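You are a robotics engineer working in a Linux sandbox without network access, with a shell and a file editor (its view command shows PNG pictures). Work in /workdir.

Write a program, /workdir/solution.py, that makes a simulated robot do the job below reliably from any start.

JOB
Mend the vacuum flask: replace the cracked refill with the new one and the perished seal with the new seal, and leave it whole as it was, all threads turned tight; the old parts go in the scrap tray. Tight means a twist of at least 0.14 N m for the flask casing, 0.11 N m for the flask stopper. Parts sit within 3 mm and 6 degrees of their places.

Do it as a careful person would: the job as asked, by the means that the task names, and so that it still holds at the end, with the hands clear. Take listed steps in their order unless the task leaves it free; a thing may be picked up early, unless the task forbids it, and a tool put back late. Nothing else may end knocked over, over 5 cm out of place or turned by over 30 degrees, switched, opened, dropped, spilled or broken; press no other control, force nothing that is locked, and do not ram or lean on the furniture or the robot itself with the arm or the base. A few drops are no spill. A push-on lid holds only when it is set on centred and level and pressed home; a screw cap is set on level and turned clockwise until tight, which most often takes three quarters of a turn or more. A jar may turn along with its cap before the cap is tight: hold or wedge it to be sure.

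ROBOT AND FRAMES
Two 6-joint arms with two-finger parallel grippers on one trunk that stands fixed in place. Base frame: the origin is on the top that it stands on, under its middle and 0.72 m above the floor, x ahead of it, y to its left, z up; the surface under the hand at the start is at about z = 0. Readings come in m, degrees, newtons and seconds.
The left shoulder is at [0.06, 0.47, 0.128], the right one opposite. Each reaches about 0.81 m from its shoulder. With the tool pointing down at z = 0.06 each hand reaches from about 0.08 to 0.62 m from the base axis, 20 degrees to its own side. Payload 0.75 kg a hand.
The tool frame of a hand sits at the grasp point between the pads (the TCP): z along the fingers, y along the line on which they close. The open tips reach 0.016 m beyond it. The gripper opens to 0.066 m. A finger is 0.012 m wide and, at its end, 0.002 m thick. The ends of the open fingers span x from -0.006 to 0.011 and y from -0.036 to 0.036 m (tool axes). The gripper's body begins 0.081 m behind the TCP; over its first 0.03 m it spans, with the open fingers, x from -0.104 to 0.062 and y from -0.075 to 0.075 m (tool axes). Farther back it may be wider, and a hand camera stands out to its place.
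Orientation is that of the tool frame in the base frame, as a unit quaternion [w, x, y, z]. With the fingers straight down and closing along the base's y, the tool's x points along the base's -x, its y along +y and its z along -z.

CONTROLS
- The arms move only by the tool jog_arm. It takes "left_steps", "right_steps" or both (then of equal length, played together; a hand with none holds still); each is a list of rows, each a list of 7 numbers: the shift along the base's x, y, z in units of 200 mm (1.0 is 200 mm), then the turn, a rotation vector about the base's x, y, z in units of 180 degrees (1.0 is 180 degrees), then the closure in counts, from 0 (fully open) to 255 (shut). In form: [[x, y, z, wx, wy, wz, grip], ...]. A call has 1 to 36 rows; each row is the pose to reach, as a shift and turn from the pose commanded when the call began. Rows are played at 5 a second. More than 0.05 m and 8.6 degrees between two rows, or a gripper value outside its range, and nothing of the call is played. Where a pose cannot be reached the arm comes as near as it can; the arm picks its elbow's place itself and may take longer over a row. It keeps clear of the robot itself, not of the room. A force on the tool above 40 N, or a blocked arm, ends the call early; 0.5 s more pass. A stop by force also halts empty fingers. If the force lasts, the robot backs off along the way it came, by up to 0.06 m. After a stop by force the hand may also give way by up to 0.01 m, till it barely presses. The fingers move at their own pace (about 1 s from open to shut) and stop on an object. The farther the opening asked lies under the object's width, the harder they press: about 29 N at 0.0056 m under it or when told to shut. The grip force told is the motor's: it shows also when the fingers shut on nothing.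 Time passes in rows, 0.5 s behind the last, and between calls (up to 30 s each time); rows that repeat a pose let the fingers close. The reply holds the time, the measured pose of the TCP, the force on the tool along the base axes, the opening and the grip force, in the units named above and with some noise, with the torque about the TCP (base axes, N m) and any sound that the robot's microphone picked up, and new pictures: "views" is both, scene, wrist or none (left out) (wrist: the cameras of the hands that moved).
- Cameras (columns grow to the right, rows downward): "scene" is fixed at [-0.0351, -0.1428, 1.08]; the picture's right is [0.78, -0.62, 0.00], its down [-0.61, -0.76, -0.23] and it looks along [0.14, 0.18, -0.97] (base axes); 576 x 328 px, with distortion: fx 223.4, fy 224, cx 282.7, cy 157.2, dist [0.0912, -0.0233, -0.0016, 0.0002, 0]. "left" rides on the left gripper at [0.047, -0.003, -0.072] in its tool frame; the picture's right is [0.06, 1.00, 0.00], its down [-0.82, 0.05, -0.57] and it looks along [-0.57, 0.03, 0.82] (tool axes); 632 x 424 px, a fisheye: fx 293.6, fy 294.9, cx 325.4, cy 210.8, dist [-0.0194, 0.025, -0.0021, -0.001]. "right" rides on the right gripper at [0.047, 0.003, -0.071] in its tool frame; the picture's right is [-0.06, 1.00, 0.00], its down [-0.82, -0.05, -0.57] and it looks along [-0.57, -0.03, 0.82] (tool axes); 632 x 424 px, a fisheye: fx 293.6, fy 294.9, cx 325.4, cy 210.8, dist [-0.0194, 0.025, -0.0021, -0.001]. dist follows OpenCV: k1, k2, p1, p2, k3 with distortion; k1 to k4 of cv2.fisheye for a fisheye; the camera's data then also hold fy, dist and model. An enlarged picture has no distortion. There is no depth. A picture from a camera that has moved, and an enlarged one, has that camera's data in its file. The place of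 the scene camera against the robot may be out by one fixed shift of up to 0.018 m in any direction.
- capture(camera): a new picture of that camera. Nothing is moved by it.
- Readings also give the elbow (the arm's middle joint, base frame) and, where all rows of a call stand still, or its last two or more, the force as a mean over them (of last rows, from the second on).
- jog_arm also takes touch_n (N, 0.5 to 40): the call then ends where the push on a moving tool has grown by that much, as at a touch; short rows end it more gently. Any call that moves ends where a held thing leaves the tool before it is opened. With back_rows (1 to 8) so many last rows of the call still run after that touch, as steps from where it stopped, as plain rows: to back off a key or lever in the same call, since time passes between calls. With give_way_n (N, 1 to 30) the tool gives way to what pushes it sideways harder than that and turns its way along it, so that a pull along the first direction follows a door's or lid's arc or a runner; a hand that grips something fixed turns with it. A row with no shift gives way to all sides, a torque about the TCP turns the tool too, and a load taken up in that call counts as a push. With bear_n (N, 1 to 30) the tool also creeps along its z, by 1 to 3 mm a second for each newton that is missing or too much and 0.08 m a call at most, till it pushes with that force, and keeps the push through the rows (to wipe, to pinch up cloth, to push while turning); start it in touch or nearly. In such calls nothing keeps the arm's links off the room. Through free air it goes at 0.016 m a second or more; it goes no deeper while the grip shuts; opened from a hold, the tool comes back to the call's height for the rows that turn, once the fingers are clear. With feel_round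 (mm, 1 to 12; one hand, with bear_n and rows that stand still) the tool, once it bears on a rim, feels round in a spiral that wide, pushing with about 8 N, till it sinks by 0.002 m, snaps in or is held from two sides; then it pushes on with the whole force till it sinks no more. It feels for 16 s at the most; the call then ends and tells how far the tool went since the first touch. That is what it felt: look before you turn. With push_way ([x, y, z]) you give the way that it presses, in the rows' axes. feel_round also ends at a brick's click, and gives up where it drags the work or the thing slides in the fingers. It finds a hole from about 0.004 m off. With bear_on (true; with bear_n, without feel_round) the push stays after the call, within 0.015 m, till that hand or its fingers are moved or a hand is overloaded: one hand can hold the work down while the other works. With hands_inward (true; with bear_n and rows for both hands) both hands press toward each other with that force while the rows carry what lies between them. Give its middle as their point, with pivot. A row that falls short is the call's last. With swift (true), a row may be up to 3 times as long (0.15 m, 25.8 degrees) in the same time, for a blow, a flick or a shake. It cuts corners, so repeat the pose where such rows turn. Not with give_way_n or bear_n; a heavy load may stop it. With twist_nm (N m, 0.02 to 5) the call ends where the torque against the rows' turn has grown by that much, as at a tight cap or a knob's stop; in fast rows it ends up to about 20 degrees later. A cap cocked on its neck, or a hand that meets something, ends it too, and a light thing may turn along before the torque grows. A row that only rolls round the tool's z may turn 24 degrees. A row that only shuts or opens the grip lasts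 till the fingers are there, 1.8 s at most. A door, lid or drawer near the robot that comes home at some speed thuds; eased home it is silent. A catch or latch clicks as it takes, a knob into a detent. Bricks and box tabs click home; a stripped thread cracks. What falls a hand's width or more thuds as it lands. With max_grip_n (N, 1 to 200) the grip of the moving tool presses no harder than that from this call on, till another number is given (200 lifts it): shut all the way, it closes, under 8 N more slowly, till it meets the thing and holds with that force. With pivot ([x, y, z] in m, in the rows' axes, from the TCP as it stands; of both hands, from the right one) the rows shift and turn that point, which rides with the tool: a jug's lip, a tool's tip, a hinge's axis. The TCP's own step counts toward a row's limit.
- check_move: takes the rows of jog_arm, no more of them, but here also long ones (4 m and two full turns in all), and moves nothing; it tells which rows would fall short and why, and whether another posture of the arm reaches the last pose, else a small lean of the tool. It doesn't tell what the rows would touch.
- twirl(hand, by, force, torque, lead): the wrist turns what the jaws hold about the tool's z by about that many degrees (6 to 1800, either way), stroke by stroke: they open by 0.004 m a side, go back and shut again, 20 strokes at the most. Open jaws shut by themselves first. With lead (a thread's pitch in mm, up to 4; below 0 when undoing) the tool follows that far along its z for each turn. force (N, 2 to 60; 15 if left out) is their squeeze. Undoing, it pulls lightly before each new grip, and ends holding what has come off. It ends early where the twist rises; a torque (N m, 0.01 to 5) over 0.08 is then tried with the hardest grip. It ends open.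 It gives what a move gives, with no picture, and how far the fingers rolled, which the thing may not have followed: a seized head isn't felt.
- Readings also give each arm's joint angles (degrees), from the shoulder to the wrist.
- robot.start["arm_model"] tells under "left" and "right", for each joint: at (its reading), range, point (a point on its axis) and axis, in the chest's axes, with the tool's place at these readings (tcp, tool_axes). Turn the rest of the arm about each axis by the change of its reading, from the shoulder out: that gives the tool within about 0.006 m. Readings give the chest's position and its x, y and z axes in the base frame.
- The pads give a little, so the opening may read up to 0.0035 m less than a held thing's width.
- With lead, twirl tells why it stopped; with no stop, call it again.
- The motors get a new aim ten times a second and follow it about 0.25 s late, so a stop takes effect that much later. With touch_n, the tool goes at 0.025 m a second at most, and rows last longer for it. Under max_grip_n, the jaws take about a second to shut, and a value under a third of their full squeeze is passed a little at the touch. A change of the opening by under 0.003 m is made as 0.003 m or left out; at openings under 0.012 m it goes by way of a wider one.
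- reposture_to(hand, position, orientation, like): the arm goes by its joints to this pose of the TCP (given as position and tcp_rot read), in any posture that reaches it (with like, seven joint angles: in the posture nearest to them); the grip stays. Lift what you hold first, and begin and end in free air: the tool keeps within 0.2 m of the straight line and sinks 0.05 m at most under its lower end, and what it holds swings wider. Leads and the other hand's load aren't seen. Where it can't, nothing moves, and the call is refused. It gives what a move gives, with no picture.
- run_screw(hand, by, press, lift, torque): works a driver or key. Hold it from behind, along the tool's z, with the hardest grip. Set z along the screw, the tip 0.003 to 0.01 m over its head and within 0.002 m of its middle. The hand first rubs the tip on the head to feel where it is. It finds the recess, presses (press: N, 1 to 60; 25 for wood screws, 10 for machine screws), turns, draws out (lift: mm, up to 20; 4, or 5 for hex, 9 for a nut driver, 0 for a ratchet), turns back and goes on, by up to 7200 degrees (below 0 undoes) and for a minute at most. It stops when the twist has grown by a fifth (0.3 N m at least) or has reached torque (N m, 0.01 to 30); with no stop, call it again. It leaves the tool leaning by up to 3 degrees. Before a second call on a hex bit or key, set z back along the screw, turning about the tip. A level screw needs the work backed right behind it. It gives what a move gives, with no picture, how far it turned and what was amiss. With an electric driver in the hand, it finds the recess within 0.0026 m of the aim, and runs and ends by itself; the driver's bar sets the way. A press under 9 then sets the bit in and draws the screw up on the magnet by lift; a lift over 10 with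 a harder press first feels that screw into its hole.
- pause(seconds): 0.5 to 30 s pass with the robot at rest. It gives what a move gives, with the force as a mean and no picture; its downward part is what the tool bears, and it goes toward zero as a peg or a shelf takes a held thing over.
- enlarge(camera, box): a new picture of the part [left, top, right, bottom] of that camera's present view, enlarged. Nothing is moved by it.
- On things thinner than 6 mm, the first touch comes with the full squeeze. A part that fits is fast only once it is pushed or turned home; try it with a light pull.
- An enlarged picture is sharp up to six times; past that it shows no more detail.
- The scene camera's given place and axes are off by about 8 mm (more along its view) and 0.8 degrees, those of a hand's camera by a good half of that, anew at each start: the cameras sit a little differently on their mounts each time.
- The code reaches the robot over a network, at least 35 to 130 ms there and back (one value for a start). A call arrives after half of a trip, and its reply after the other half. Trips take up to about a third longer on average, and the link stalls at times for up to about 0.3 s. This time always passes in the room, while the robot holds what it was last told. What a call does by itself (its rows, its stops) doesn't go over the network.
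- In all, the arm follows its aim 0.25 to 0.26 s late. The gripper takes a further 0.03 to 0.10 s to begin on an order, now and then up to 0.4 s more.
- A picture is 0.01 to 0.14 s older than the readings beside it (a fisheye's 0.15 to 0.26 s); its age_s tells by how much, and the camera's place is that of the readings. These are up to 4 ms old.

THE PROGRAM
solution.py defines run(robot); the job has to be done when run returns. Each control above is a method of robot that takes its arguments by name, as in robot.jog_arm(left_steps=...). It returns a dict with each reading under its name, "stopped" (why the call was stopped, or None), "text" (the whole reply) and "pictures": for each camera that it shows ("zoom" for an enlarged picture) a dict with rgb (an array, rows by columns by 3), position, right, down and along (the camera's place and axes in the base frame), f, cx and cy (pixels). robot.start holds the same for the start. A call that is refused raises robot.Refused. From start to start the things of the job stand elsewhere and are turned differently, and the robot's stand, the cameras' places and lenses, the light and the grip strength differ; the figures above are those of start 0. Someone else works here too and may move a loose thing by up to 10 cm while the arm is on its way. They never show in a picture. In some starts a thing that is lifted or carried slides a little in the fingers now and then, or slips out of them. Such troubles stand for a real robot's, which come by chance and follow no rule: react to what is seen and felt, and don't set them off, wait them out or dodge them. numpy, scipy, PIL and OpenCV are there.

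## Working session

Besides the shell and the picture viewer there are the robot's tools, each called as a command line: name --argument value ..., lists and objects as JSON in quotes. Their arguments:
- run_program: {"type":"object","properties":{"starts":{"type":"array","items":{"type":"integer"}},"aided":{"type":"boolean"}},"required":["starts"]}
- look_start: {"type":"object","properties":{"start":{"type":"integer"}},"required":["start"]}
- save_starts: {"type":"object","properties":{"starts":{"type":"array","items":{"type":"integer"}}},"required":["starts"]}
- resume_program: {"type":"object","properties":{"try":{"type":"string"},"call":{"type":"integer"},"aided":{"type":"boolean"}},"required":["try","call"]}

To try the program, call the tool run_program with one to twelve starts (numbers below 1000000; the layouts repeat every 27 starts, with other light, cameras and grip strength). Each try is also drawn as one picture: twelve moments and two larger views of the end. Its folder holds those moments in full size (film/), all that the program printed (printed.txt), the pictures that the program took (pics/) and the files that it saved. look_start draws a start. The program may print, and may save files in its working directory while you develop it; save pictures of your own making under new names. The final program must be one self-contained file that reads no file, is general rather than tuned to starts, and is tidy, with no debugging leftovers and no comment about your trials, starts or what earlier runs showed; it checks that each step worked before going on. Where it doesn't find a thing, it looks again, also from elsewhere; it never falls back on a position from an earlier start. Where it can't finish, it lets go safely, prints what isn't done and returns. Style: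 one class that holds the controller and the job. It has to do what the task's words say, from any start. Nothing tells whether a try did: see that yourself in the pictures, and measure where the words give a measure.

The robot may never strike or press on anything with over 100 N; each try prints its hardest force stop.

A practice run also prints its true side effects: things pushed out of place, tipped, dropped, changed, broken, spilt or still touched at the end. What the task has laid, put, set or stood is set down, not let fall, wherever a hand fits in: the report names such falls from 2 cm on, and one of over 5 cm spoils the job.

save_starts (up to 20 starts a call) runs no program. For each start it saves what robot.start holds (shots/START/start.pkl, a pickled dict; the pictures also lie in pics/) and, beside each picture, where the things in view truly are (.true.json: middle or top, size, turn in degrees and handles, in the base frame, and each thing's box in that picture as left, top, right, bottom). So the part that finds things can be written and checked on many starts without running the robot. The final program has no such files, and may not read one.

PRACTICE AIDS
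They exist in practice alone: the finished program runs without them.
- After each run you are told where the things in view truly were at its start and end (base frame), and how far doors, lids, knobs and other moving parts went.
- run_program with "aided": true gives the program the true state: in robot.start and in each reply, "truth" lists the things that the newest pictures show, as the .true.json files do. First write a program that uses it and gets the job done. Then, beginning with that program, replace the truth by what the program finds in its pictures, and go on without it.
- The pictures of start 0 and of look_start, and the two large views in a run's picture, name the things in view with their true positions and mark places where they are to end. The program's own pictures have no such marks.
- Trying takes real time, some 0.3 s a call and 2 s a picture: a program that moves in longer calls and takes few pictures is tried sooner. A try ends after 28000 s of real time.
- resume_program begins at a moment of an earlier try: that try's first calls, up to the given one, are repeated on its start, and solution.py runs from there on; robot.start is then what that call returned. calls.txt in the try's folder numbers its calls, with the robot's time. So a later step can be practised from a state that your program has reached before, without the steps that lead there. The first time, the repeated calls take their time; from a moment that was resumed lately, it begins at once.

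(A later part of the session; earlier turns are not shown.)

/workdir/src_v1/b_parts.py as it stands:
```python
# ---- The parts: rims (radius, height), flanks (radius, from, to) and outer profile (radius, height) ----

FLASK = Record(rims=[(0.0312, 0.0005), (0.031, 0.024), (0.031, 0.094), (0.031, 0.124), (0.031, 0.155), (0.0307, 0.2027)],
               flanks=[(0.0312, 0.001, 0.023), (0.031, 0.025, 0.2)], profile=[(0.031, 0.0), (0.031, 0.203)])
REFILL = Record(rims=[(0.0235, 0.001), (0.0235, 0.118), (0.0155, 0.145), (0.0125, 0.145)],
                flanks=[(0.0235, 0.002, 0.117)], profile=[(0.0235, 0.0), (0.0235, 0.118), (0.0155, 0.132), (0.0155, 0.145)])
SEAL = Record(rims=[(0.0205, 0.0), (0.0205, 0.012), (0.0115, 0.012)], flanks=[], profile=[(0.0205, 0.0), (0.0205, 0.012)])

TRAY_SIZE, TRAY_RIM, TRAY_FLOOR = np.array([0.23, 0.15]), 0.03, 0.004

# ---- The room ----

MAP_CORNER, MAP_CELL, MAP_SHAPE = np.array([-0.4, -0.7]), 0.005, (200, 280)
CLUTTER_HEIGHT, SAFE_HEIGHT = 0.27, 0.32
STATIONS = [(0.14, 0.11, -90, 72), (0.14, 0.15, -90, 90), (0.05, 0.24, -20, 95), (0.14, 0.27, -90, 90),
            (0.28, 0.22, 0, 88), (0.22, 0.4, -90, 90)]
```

View /workdir/runs/022_start27/film.png

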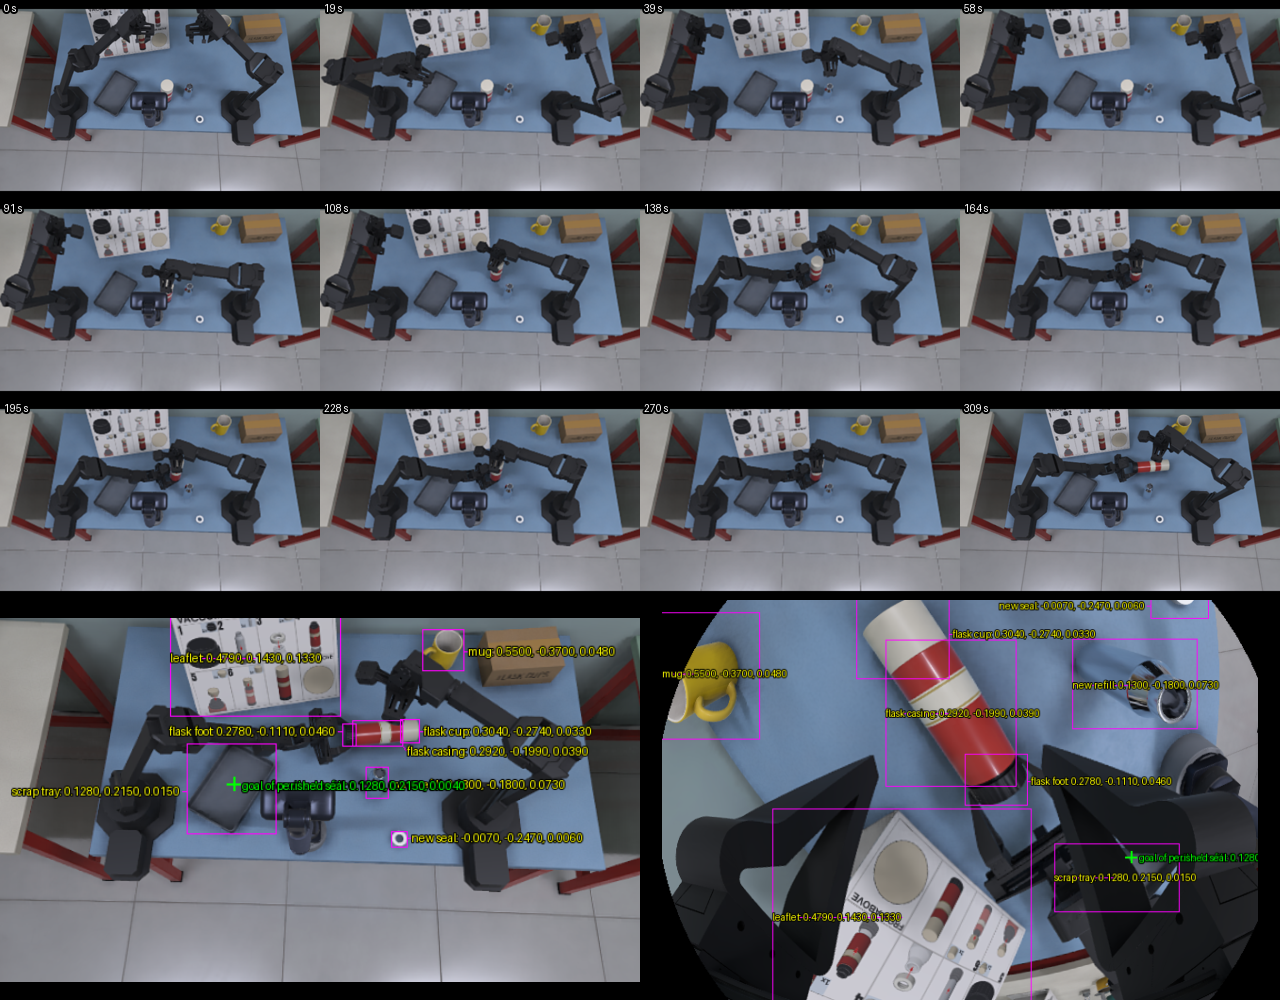

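```bash
cd /workdir && ls && wc -l src/*.py dev/*.py && cat src/a_head.py src/b_parts.py
```

```text
dev
layouts.pkl
look.sh
mont.py
out.txt
pics
runs
shots
solution.py
src
src_v1
start0
t1.py
t10.py
t2.py
t3.py
t4.py
t5.py
t6.py
t7.py
t8.py
t9.py
tools_sum.py
v
    51 src/a_head.py
    50 src/b_parts.py
   271 src/c_geom.py
    95 src/d_map.py
   374 src/e_ctrl.py
    92 src/f_plan.py
   164 src/g_skills.py
    75 dev/bot.py
    42 dev/cal1.py
    23 dev/cal2.py
    26 dev/cal3.py
    68 dev/dbg.py
    37 dev/det.py
    19 dev/e1.py
    10 dev/e10.py
    25 dev/e11.py
    10 dev/e12.py
    14 dev/e13.py
    17 dev/e14.py
    14 dev/e15.py
    25 dev/e2.py
    20 dev/e3.py
    13 dev/e4.py
    13 dev/e5.py
    30 dev/e6.py
    19 dev/e7.py
     9 dev/e8.py
    14 dev/e9.py
   123 dev/fit.py
    22 dev/kin.py
    98 dev/lib.py
    11 dev/off.py
    42 dev/plan.py
    28 dev/rz.py
     2 dev/s6.py
     2 dev/s6b.py
    11 dev/t.py
    21 dev/x1.py
     4 dev/x2.py
  1984 total
"""Mends the vacuum flask with two arms.

The hand on the side of the spare parts (the worker) handles things from above;
the hand on the side of the scrap tray (the holder) steadies the foot and takes
the old parts away. Things are found in the pictures of the hand cameras, and
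each close look also refines a model of where the hands truly are.
"""
from types import SimpleNamespace as Record

import cv2
import numpy as np
from scipy.optimize import least_squares
from scipy.spatial import ConvexHull
from scipy.spatial.distance import cdist
from scipy.spatial.transform import Rotation

UP = np.array([0.0, 0.0, 1.0])
OPEN, SHUT = 0, 255

# ---- The robot (metres; points of a hand are in its tool frame) ----

SHOULDER = {"left": np.array([0.06, 0.47, 0.128]), "right": np.array([0.06, -0.47, 0.128])}
JOINT_SIGN = {"left": np.array([-1, 1, 1, -1, 1, -1]), "right": np.ones(6)}
JOINT_LOW = np.radians([-170, -100, 38, -165, -100, -168])
JOINT_HIGH = np.radians([170, 66, 168, 165, 122, 168])
UPPER_ARM, ELBOW_KINK = np.hypot(0.3, 0.05955), np.arctan2(0.05955, 0.3)
FOREARM, WRIST_TO_TCP = 0.3, 0.1997
WIDEST = 0.066
FINGERTIPS = np.array([0.0025, 0.0, 0.016])
PINCH = np.array([0.001, 0.0, 0.016])
CAMERA_AT = {"left": np.array([0.0472, -0.0028, -0.0715]), "right": np.array([0.0472, 0.0028, -0.0715])}
CAMERA_AXES = {
    "left": np.array([[0.06, 0.9982, 0.0], [-0.8174, 0.0492, -0.574], [-0.573, 0.0344, 0.8188]]).T,
    "right": np.array([[-0.06, 0.9982, 0.0], [-0.8174, -0.0492, -0.574], [-0.573, -0.0344, 0.8188]]).T,
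}
# Corners of a finger from its tip; the first five lie on the outline that the camera sees.
FINGER = 1e-3 * np.array([
    [14.05, 23.15, -46.7], [5, 1.6, 0], [5, 0, 0], [-5, 0, 0], [-21.9, 4.8, -46.5],
    [-5, 1.6, 0], [33, 31, -58], [33, 6, -58], [-31, 31, -58], [-31, 5, -58], [33, 31, -85], [-31, 5, -85]])
# Balls (x, y, z, radius) that cover one finger, and the rest of the hand.
FINGER_BALLS = 1e-3 * np.array([
    [2.5, 2, 10, 6], [3, 6, -4, 11], [4, 11, -24, 18], [-12, 17, -45, 18], [20, 17, -45, 18], [0, 17, -68, 22]])
HAND_BALLS = 1e-3 * np.array([
    [0, -55, -88, 26], [0, -20, -88, 26], [0, 20, -88, 26], [0, 55, -88, 26], [53, 0, -85, 17],
    [-80, 0, -120, 36], [-45, 0, -120, 25], [0, 0, -120, 38], [0, 0, -160, 38], [0, 0, -200, 42]])
POST_RADIUS, POST_HEIGHT = 0.055, 0.08
SHAFT_FOOT, SHAFT_WAY, SHAFT_RADIUS = np.array([0.0, 0.0, 0.06]), np.array([-0.287, 0.0, 0.958]), 0.03
# Usual size of an arm's errors: six joint offsets, a shift of its base, a turn of its camera.
ERROR_SIZE = np.r_[np.radians([1.5, 0.8, 0.8, 3, 3, 2]), [0.004] * 3, np.radians([0.5] * 3)]

ERROR_DRIFT = np.r_[np.radians([0.1, 0.15, 0.15, 0.35, 0.35, 0.35]), [0.0004] * 3, np.radians([0.02] * 3)]

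# ---- The parts ----


def round_part(grip, squeeze, profile, rims, flanks=(), marks=()):
    """A turned part, measured from the middle of its base.

    profile: its outer (radius, height) from the base up; rims: (radius, height) of its visible edges;
    flanks: (radius, from, to) of its straight sides; marks: (tone, height, ring, other ring), where
    the first ring of radii has more of that tone than the other one when it is seen from above.
    """
    return Record(grip=grip, squeeze=squeeze, profile=profile, rims=rims, flanks=flanks, marks=marks,
                  radius=max(radius for radius, _ in profile), height=profile[-1][1],
                  stand_back=0.03 if profile[-1][0] > 0.03 else 0.0)


FLASK = round_part(0.135, 200, [(0.031, 0), (0.031, 0.203)],
                   [(0.0312, 0.0005), (0.031, 0.024), (0.031, 0.094), (0.031, 0.124), (0.031, 0.155), (0.0307, 0.2027)],
                   [(0.0312, 0.001, 0.023), (0.031, 0.025, 0.2)],
                   [("red", 0.03, (0, 0.031), (0.045, 0.06)), ("pale", 0.203, (0, 0.03), (0.04, 0.055))])
REFILL = round_part(0.09, 20, [(0.0235, 0), (0.0235, 0.116), (0.0145, 0.131), (0.0145, 0.145)],
                    [(0.0233, 0.116), (0.0145, 0.131), (0.0147, 0.145), (0.0115, 0.145)], [],
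                    [("light", 0.145, (0.012, 0.016), (0, 0.01)), ("light", 0.145, (0.018, 0.03), (0, 0.01))])
SEAL = round_part(0.003, 3, [(0.0202, 0), (0.0202, 0.012)], [(0.0202, 0), (0.02, 0.012), (0.0117, 0.012)], [],
                  [("pale", 0.012, (0.013, 0.019), (0, 0.009)), ("pale", 0.012, (0.013, 0.019), (0.023, 0.03))])
CASING = round_part(0.111, 200, [(0.031, 0), (0.031, 0.179)],
                    [(0.031, 0.0003), (0.031, 0.07), (0.031, 0.1), (0.031, 0.131), (0.0307, 0.1787)], [(0.031, 0.001, 0.176)],
                    [("red", 0.006, (0, 0.031), (0.045, 0.06)), ("pale", 0.179, (0, 0.03), (0.04, 0.055))])
FOOT = round_part(0.013, 200, [(0.031, 0), (0.031, 0.024), (0.0265, 0.0245), (0.0265, 0.036)],
                  [(0.0312, 0.0005), (0.031, 0.024), (0.0265, 0.036), (0.0245, 0.036)], [(0.0312, 0.001, 0.023)])
STACK = round_part(0.149, 200, [(0.031, 0), (0.031, 0.024), (0.0265, 0.0245), (0.0265, 0.036), (0.0235, 0.0365), (0.0235, 0.128),
                                (0.0145, 0.143), (0.0145, 0.149), (0.0202, 0.1495), (0.0202, 0.161)],
                   [(0.0312, 0.0005), (0.031, 0.024), (0.0235, 0.036), (0.0233, 0.128), (0.0202, 0.149), (0.02, 0.161), (0.0117, 0.161)],
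                   [(0.0312, 0.001, 0.023), (0.0235, 0.04, 0.126)])
THINGS = [("flask", FLASK), ("casing", CASING), ("new refill", REFILL), ("new seal", SEAL), ("old seal", SEAL), ("foot", FOOT), ("old refill", STACK)]
TRAY_SIZE, TRAY_RIM, TRAY_FLOOR = np.array([0.23, 0.15]), 0.03, 0.004

# ---- The room ----

MAP_CORNER, MAP_CELL, MAP_SHAPE = np.array([-0.35, -0.65]), 0.0025, (380, 520)
CLUTTER_HEIGHT, SAFE_HEIGHT = 0.27, 0.32
STATIONS = [(0.14, 0.11, -90, 72), (0.14, 0.15, -90, 90), (0.05, 0.24, -20, 95), (0.14, 0.27, -90, 90),
            (0.28, 0.22, 0, 88), (0.22, 0.4, -90, 90)]

# ---- The job ----

HOVER, LIFTED, STROKE = 0.015, 0.29, 70
FOOT_HOLD, REFILL_HOLD = Record(height=0.013, dip=30, past=0.004), Record(height=0.08, dip=10, past=0.004)
ANY_DIP = (90, 75, 60, 50)
MOVING_RISK = 0.7
```

```bash
cd /workdir && cat src/c_geom.py src/d_map.py
```

```text
# ---- Geometry ----

def unit(vector):
    vector = np.asarray(vector, float)
    return vector / (np.linalg.norm(vector, axis=-1, keepdims=True) + 1e-12)


def turned(rotation_vector):
    return Rotation.from_rotvec(rotation_vector).as_matrix()


def turn_between(start, end):
    """The rotation vector, in base axes, that takes one attitude to the other."""
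    return Rotation.from_matrix(end @ start.T).as_rotvec()


def about(axis, angle):
    """Rotation matrices about axis number 0, 1 or 2, for any array of angles."""
    angle = np.asarray(angle, float)
    i, j = (axis + 1) % 3, (axis + 2) % 3
    matrix = np.zeros(angle.shape + (3, 3))
    matrix[..., axis, axis] = 1
    matrix[..., i, i] = matrix[..., j, j] = np.cos(angle)
    matrix[..., j, i], matrix[..., i, j] = np.sin(angle), -np.sin(angle)
    return matrix


def attitude(bearing, dip=90):
    """The tool's axes with the fingers toward a bearing and so many degrees below the level."""
    return about(2, np.radians(bearing)) @ about(1, np.radians(90 + np.asarray(dip, float)))


def toward(bearing):
    return about(2, np.radians(bearing))[..., 0]


def bearing_of(vector):
    return np.degrees(np.arctan2(vector[..., 1], vector[..., 0]))


def across(axis):
    """Two unit vectors at right angles to an axis and to each other."""
    first = unit(np.cross(axis, [1, 0, 0] if abs(axis[0]) < 0.9 else [0, 1, 0]))
    return first, np.cross(axis, first)


def grid(xs, ys, z=0.0):
    x, y = np.meshgrid(xs, ys, indexing="ij")
    return np.stack([x, y, np.full(x.shape, float(z))], -1)


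def gap_to_prism(sideways, points, height):
    """The distance of points from an upright prism, given their distance from it in plan."""
    above = points[..., 2] - height
    return np.hypot(np.maximum(sideways, 0), np.maximum(above, 0)) + np.minimum(np.maximum(sideways, above), 0)


def gap_to_cylinder(points, middle, radius, height):
    return gap_to_prism(np.linalg.norm(points[..., :2] - middle[:2], axis=-1) - radius, points, height)


def risk_of(gap):
    """How unwelcome a clearance is: nothing from 3 cm on, 1 at 1 cm."""
    return (np.maximum(0.03 - gap, 0) / 0.02) ** 3


def forward(side, joints):
    """The TCP, the tool's axes, the elbow and the wrist at these joint angles."""
    q = np.moveaxis(joints * JOINT_SIGN[side], -1, 0)
    swing = about(2, q[0])
    elbow = SHOULDER[side] + (swing @ about(1, q[1] + ELBOW_KINK))[..., 2] * UPPER_ARM
    forearm = swing @ about(1, q[1] + q[2])
    wrist = elbow + forearm[..., 2] * FOREARM
    axes = forearm @ about(2, q[3]) @ about(1, q[4]) @ about(2, q[5])
    return wrist + axes[..., 2] * WRIST_TO_TCP, axes, elbow, wrist


def inverse(side, tcp, axes, forearm_roll=0.0):
    """Joint angles for a pose, with the forearm's roll nearest to the given one; NaN out of reach."""
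    wrist = tcp - axes[..., 2] * WRIST_TO_TCP - SHOULDER[side]
    swing = np.arctan2(wrist[..., 1], wrist[..., 0])
    cosine = ((wrist ** 2).sum(-1) - UPPER_ARM ** 2 - FOREARM ** 2) / (2 * UPPER_ARM * FOREARM)
    bend = np.arccos(np.where(np.abs(cosine) <= 1, cosine, np.nan))
    lean = (np.arctan2(np.hypot(wrist[..., 0], wrist[..., 1]), wrist[..., 2])
            - np.arctan2(FOREARM * np.sin(bend), UPPER_ARM + FOREARM * np.cos(bend)))
    m = np.swapaxes(about(2, swing) @ about(1, lean + bend), -1, -2) @ axes
    roll = forearm_roll * JOINT_SIGN[side][3]
    s = np.where(m[..., 0, 2] * np.cos(roll) + m[..., 1, 2] * np.sin(roll) >= 0, 1, -1)
    return JOINT_SIGN[side] * np.stack([
        swing, lean - ELBOW_KINK, bend + ELBOW_KINK, np.arctan2(s * m[..., 1, 2], s * m[..., 0, 2]),
        s * np.arccos(np.clip(m[..., 2, 2], -1, 1)), np.arctan2(s * m[..., 2, 1], -s * m[..., 2, 0])], -1)


# ---- Pictures ----

def make_view(picture):
    """A picture with its lens; the camera's place and axes are filled in by whoever knows them."""
    return Record(rgb=picture["rgb"], focal=np.array([picture["f"], picture.get("fy", picture["f"])]),
                  centre=np.array([picture["cx"], picture["cy"]]),
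                  fisheye=picture["dist"] if picture.get("model") == "fisheye" else None,
                  eye=None, axes=None, screens=[])


def project(view, points):
    local = (points - view.eye) @ view.axes
    if view.fisheye is None:
        return local[..., :2] / np.maximum(local[..., 2:], 1e-4) * view.focal + view.centre
    off_axis = np.linalg.norm(local[..., :2], axis=-1, keepdims=True) + 1e-12
    angle = np.arctan2(off_axis, local[..., 2:])
    bent = angle * np.polyval([*view.fisheye[3::-1], 1], np.minimum(angle, 1.5) ** 2)
    return local[..., :2] / off_axis * bent * view.focal + view.centre


def in_sight(view, points):
    """Which points lie in the picture and are not behind the hand's own fingers."""
    pixels, rays = project(view, points), points - view.eye
    seen = ((pixels > 3) & (pixels < np.array(view.rgb.shape[1::-1]) - 4)).all(-1)
    seen &= unit(rays) @ view.axes[:, 2] > 0.5
    for faces in view.screens:
        rate = rays @ faces[:, :3].T + 1e-12
        crossing = -(faces[:, :3] @ view.eye + faces[:, 3]) / rate
        seen &= np.where(rate < 0, crossing, 0).max(-1) > np.where(rate > 0, crossing, 1).min(-1).clip(max=1)
    return seen


def sample(image, pixels):
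    pixels = pixels.astype(np.float32)
    return cv2.remap(image, pixels[..., 0], pixels[..., 1], cv2.INTER_LINEAR, borderMode=cv2.BORDER_REPLICATE)


def smoothed(rgb, blur):
    return cv2.GaussianBlur(np.sqrt(rgb.astype(np.float32) / 255), (0, 0), blur)


def edge_frames(view, points, tangents):
    """The pixels of points on edges, with the directions across and along the edges."""
    pixels = project(view, points)
    along = unit(project(view, points + 1e-4 * tangents) - pixels)
    return pixels, along[:, ::-1] * [-1, 1], along


def nearest_edges(image, pixels, normals, along, reach):
    """The way along each normal to the likeliest edge, and that edge's contrast."""
    steps = np.arange(-reach - 1, reach + 1.01, 0.5)
    line = pixels[:, None] + steps[:, None] * normals[:, None]
    profile = sum(sample(image, line + k * along[:, None]) for k in range(-2, 3)) / 5
    slope, steps = np.linalg.norm(profile[:, 4:] - profile[:, :-4], axis=-1), steps[2:-2]
    before, here, after = slope[:, :-2], slope[:, 1:-1], slope[:, 2:]
    merit = np.minimum(here, 0.12 + 0.1 * here) * np.exp(-0.5 * (steps[1:-1] / (0.7 * reach)) ** 2)
    merit *= (here >= before) & (here > after)
    best = np.arange(len(pixels)), merit.argmax(1)
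    shift = 0.5 * (before - after)[best] / np.minimum((before - 2 * here + after)[best], -1e-9)
    return steps[1:-1][best[1]] + 0.5 * np.clip(shift, -1, 1), np.where(merit[best] > 0, here[best], 0)


def outline(view, shape, base, axis, count=64):
    """Points and tangents of the rims and flanks of a round part, where the camera can see them."""
    u, v = across(axis)
    eye = view.eye - base
    facing = np.arctan2(eye @ v, eye @ u)
    angles = facing + (np.arange(count) + 0.5) * 2 * np.pi / count
    spokes = np.outer(np.cos(angles), u) + np.outer(np.sin(angles), v)
    points = [radius * spokes + z * axis for radius, z in shape.rims]
    tangents = [np.cross(axis, spokes)] * len(points)
    for radius, low, high in shape.flanks:
        heights = np.arange(low + 0.001, high, 0.002)
        half = np.arccos(min(1.0, radius / np.hypot(eye @ u, eye @ v)))
        for angle in (facing - half, facing + half) if half > 0.3 else ():
            points.append(radius * (np.cos(angle) * u + np.sin(angle) * v) + np.outer(heights, axis))
            tangents.append(np.tile(axis, (len(heights), 1)))
    points, tangents = np.vstack(points), np.vstack(tangents)
    way = np.r_[np.arange(0.001, 0.02, 0.001), np.arange(0.02, 0.22, 0.002)]
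    rays = points[:, None] + unit(eye - points)[:, None] * way[:, None]
    z = rays @ axis
    radii, heights = np.array(shape.profile).T
    inside = np.hypot(rays @ u, rays @ v) < np.interp(z, heights, radii) - 0.0005
    covered = (inside & (z > heights[0] + 0.0005) & (z < heights[-1] - 0.0005)).any(1)
    seen = ~covered & in_sight(view, points + base)
    return points[seen] + base, tangents[seen]


def match_roughly(view, shape, base, axis, doubt):
    """Tries many poses round a guess and narrows down on the one whose outline lies on edges."""
    random, image = np.random.default_rng(0), smoothed(view.rgb, 1.5)
    points, tangents = outline(view, shape, base, axis, 40)
    if len(points) < 10:
        return base, axis
    normals, top, root = edge_frames(view, points, tangents)[1], base + axis * shape.height, np.linalg.cholesky(doubt)
    pixel_spread = view.focal[0] * np.sqrt(np.diag(doubt)[:3].max()) / np.linalg.norm(top - view.eye)
    best = np.zeros((1, 6))
    for width, share in ((12, 1.2), (7, 0.6), (4, 0.3), (2.5, 0.12)):
        step = normals * max(1.5, min(width, 0.6 * share * pixel_spread))
        tries = best[random.integers(len(best), size=900)] + random.normal(size=(900, 6)) * share
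        tries[:len(best)] = best
        moves = tries @ root.T
        pixels = project(view, points + moves[:, None, :3] + np.cross(moves[:, None, 3:], points - top))
        contrast = np.linalg.norm(sample(image, pixels + step) - sample(image, pixels - step), axis=-1)
        best = tries[np.argsort(0.001 * (tries ** 2).sum(1) - np.minimum(contrast, 0.2).mean(1))[:12]]
    move = root @ best[0]
    axis = turned(move[3:]) @ axis
    return top + move[:3] - axis * shape.height, axis


def match(view, shape, base, axis, doubt):
    """Fits a round part to a picture, from a guess of its base and axis.

    The doubt of the guess, and that of the result, is a covariance of the part's top
    and of a small turn about it. The share tells how much of the outline lies on edges.
    """
    base, axis = match_roughly(view, shape, base, axis, doubt)
    image, damping = smoothed(view.rgb, 0.8), np.linalg.inv(doubt)
    for reach in (6, 4, 3, 2, 2):
        points, tangents = outline(view, shape, base, axis)
        if len(points) < 20:
            return Record(base=base, axis=axis, share=0.0)
        pixels, normals, along = edge_frames(view, points, tangents)
        miss, contrast = nearest_edges(image, pixels, normals, along, reach)
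        top, found = base + axis * shape.height, contrast > 0.025
        slide = np.stack([((project(view, points + 1e-5 * e) - pixels) * normals).sum(1) for e in np.eye(3)], 1) / 1e-5
        effect, step = np.hstack([slide, np.cross(points - top, slide)]), np.zeros(6)
        for _ in range(6):
            weight = found / (1 + ((miss - effect @ step) / max(0.6, reach / 4)) ** 2)
            knowledge = effect.T @ (effect * weight[:, None]) / 4
            step = np.linalg.solve(knowledge + damping, effect.T @ (miss * weight) / 4)
        axis = turned(step[3:]) @ axis
        base = top + step[:3] - axis * shape.height
    ray = top - view.eye
    depth = ray * (0.00015 + 0.2 * np.linalg.norm(ray) / view.focal[0]) / shape.radius
    doubt = np.linalg.inv(knowledge + 0.01 * damping) + loosely(0.0002, 0.17)
    doubt[:3, :3] += np.outer(depth, depth)
    share = float((found & (np.abs(miss - effect @ step) < 1.2)).mean())
    return Record(base=base, axis=axis, top=base + axis * shape.height, share=share, doubt=doubt)


def loosely(metres, degrees):
    """The doubt of a pose that is known to about so much."""
    return np.diag([metres] * 3 + [np.radians(degrees)] * 3) ** 2


def find_fingertips(view, opening):
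    """The point between the fingertips as a view in tool axes shows it, and how well the fingers fit."""
    points, tangents = [], []
    for side in (-1, 1):
        corners = (FINGER + [0, opening / 2, 0]) * [1, side, 1]
        for start, end, shares in ((1, 0, np.linspace(0.03, 0.5, 12)), (2, 3, np.linspace(0.12, 0.88, 8)),
                                   (3, 4, np.linspace(0.03, 0.7, 14))):
            edge = corners[end] - corners[start]
            points.append(corners[start] + np.outer(shares, edge))
            tangents.append(np.tile(unit(edge) * side * (-1 if start == 1 else 1), (len(shares), 1)))
    points, tangents = np.vstack(points), np.vstack(tangents)
    image, zoom = smoothed(view.rgb, 0.8), view.focal[0] / 293
    tries = FINGERTIPS + 1.2e-3 * (np.indices((31, 31, 31)).reshape(3, -1).T - 15)
    step = 2 * zoom * edge_frames(view, points + FINGERTIPS, tangents)[1]
    pixels, grey = project(view, points + tries[:, None]), image.mean(-1)
    merit = np.clip(sample(grey, pixels + step) - sample(grey, pixels - step), -0.1, 0.15).mean(1)

    def placed(x, corners=points):
        return (corners + 1e-3 * x[:3] - view.eye) @ turned([0.01 * x[3], 0, 0.01 * x[4]]) + view.eye

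    def misses(x):
        return np.r_[((project(view, placed(x)) - edges) * normals).sum(1)[contrast > 0.04], 0.5 * x[3:]]

    x = np.r_[1e3 * tries[merit.argmax()], 0, 0]
    for reach in (4, 2.5, 2):
        pixels, normals, along = edge_frames(view, placed(x), tangents)
        miss, contrast = nearest_edges(image, pixels, normals, along, reach * zoom)
        edges = pixels + miss[:, None] * normals
        x = least_squares(misses, x, loss="cauchy", f_scale=0.5).x
    return placed(x, np.zeros(3)), (np.abs(misses(x)[:-2]) < 0.7).sum() / len(points)



# ---- Maps of the table ----

def map_points(height=0.0):
    return grid(*(MAP_CORNER[i] + MAP_CELL * np.arange(MAP_SHAPE[i]) for i in (0, 1)), height)


def on_map(values, points):
    cells = np.rint(np.nan_to_num(points[..., :2] - MAP_CORNER) / MAP_CELL).astype(int)
    cells = np.clip(cells, 0, np.array(MAP_SHAPE) - 1)
    return values[cells[..., 0], cells[..., 1]]


def ring_kernel(inner, outer):
    steps = np.arange(-int(outer / MAP_CELL) - 1, int(outer / MAP_CELL) + 2) * MAP_CELL
    radius = np.hypot(steps, steps[:, None])
    weights = np.clip(np.minimum(radius - inner if inner else 1, outer - radius) / MAP_CELL + 0.5, 0, 1)
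    return (weights / weights.sum()).astype(np.float32)


def ring_mean(values, inner, outer):
    return cv2.filter2D(values.astype(np.float32), -1, ring_kernel(inner, outer))


def tone(view, name):
    """One quality of each pixel, judged against the colour of the table."""
    relative = np.log((cv2.GaussianBlur(view.rgb.astype(np.float32), (0, 0), 0.7) + 4) / (view.hand.table_colour + 4))
    light = relative.mean(-1)
    if name == "table":
        red, green, blue = np.moveaxis(cv2.GaussianBlur(relative - light[..., None], (0, 0), 1.5), -1, 0)
        alike = (blue - red > -0.12) & (np.abs(green) < 0.07) & (light > -0.75) & (light < 0.35)
        return cv2.erode(alike.astype(np.float32), np.ones((3, 3)))
    return {"light": np.clip(light, -1, 0), "pale": np.clip(2 * relative[..., 0], 0, 1),
            "red": np.clip(2 * (relative[..., 0] - relative[..., 1] - 0.5), 0, 1)}[name].astype(np.float32)


def from_above(view, name, height):
    """A tone of the view laid out on the map at some height, and where the view shows that well."""
    points = map_points(height)
    seen = unit(view.eye - points)[..., 2] > (0.25 if name == "red" or height > 0.15 else 0.48)
    seen[seen] = in_sight(view, points[seen])
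    return sample(tone(view, name), project(view, points)) * seen, seen


def likeness(views, shape):
    """For each place on the map, how much the views agree that such a part stands there."""
    votes, counts = np.zeros((2, len(shape.marks)) + MAP_SHAPE)
    for view in views:
        layers = {key: from_above(view, *key) for key in {mark[:2] for mark in shape.marks}}
        for k, (name, height, *rings) in enumerate(shape.marks):
            values, seen = layers[name, height]
            shown = [ring_mean(seen, *ring) for ring in rings]
            more, less = (ring_mean(values, *ring) / (share + 1e-6) for ring, share in zip(rings, shown))
            usable = np.minimum(*shown) > 0.6
            votes[k] += usable * np.clip(more - less, -0.1, 0.6)
            counts[k] += usable
    return (votes / (counts + 2)).min(0)


def peaks(values, count):
    """The places of the highest few hills on a map, the highest first."""
    values, points = values.copy(), map_points()
    for _ in range(count):
        cell = np.unravel_index(values.argmax(), MAP_SHAPE)
        yield points[cell], values[cell]
        values[np.linalg.norm(points - points[cell], axis=-1) < 0.05] = -1


def gap_to_tray(tray, points):
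    """The distance of points from the tray's rim in plan; below zero inside it."""
    local = np.abs((points - tray.place) @ about(2, np.radians(tray.bearing)))[..., :2] - TRAY_SIZE / 2
    return np.linalg.norm(np.maximum(local, 0), axis=-1) + np.minimum(local.max(-1), 0)


def find_tray(views, allowed):
    """The rectangle of the tray's size whose rim is dark against the table round it and its own floor."""
    layers, seen = np.swapaxes([from_above(view, "light", TRAY_RIM - 0.004) for view in views], 0, 1)
    light = (layers.sum(0) / (seen.sum(0) + 0.3)).astype(np.float32)
    steps = np.arange(-64, 65) * MAP_CELL
    offsets, best = grid(steps, steps), Record(merit=-1)
    for bearing in range(-90, 90, 3):
        gap = gap_to_tray(Record(place=np.zeros(3), bearing=bearing), offsets)
        local = offsets @ about(2, np.radians(bearing))
        sides = np.argmax(np.concatenate([local[..., :2], -local[..., :2]], -1) - np.tile(TRAY_SIZE / 2, 2), -1)
        rim, outside, inside = np.abs(gap + 0.003) < 0.004, np.abs(gap - 0.014) < 0.007, np.abs(gap + 0.025) < 0.008
        contrasts = []
        for side in range(4):
            zones = [zone & (sides == side) for zone in (rim, outside, inside)]
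            kernel = sum(weight * zone / zone.sum() for weight, zone in zip((-1, 0.6, 0.4), zones))
            contrasts.append(cv2.filter2D(light, -1, kernel.astype(np.float32)))
        merit = (np.mean(contrasts, 0) + np.min(contrasts, 0)) / 2 * allowed
        if merit.max() > best.merit:
            best = Record(place=next(peaks(merit, 1))[0], bearing=bearing, merit=merit.max())
    return best
```

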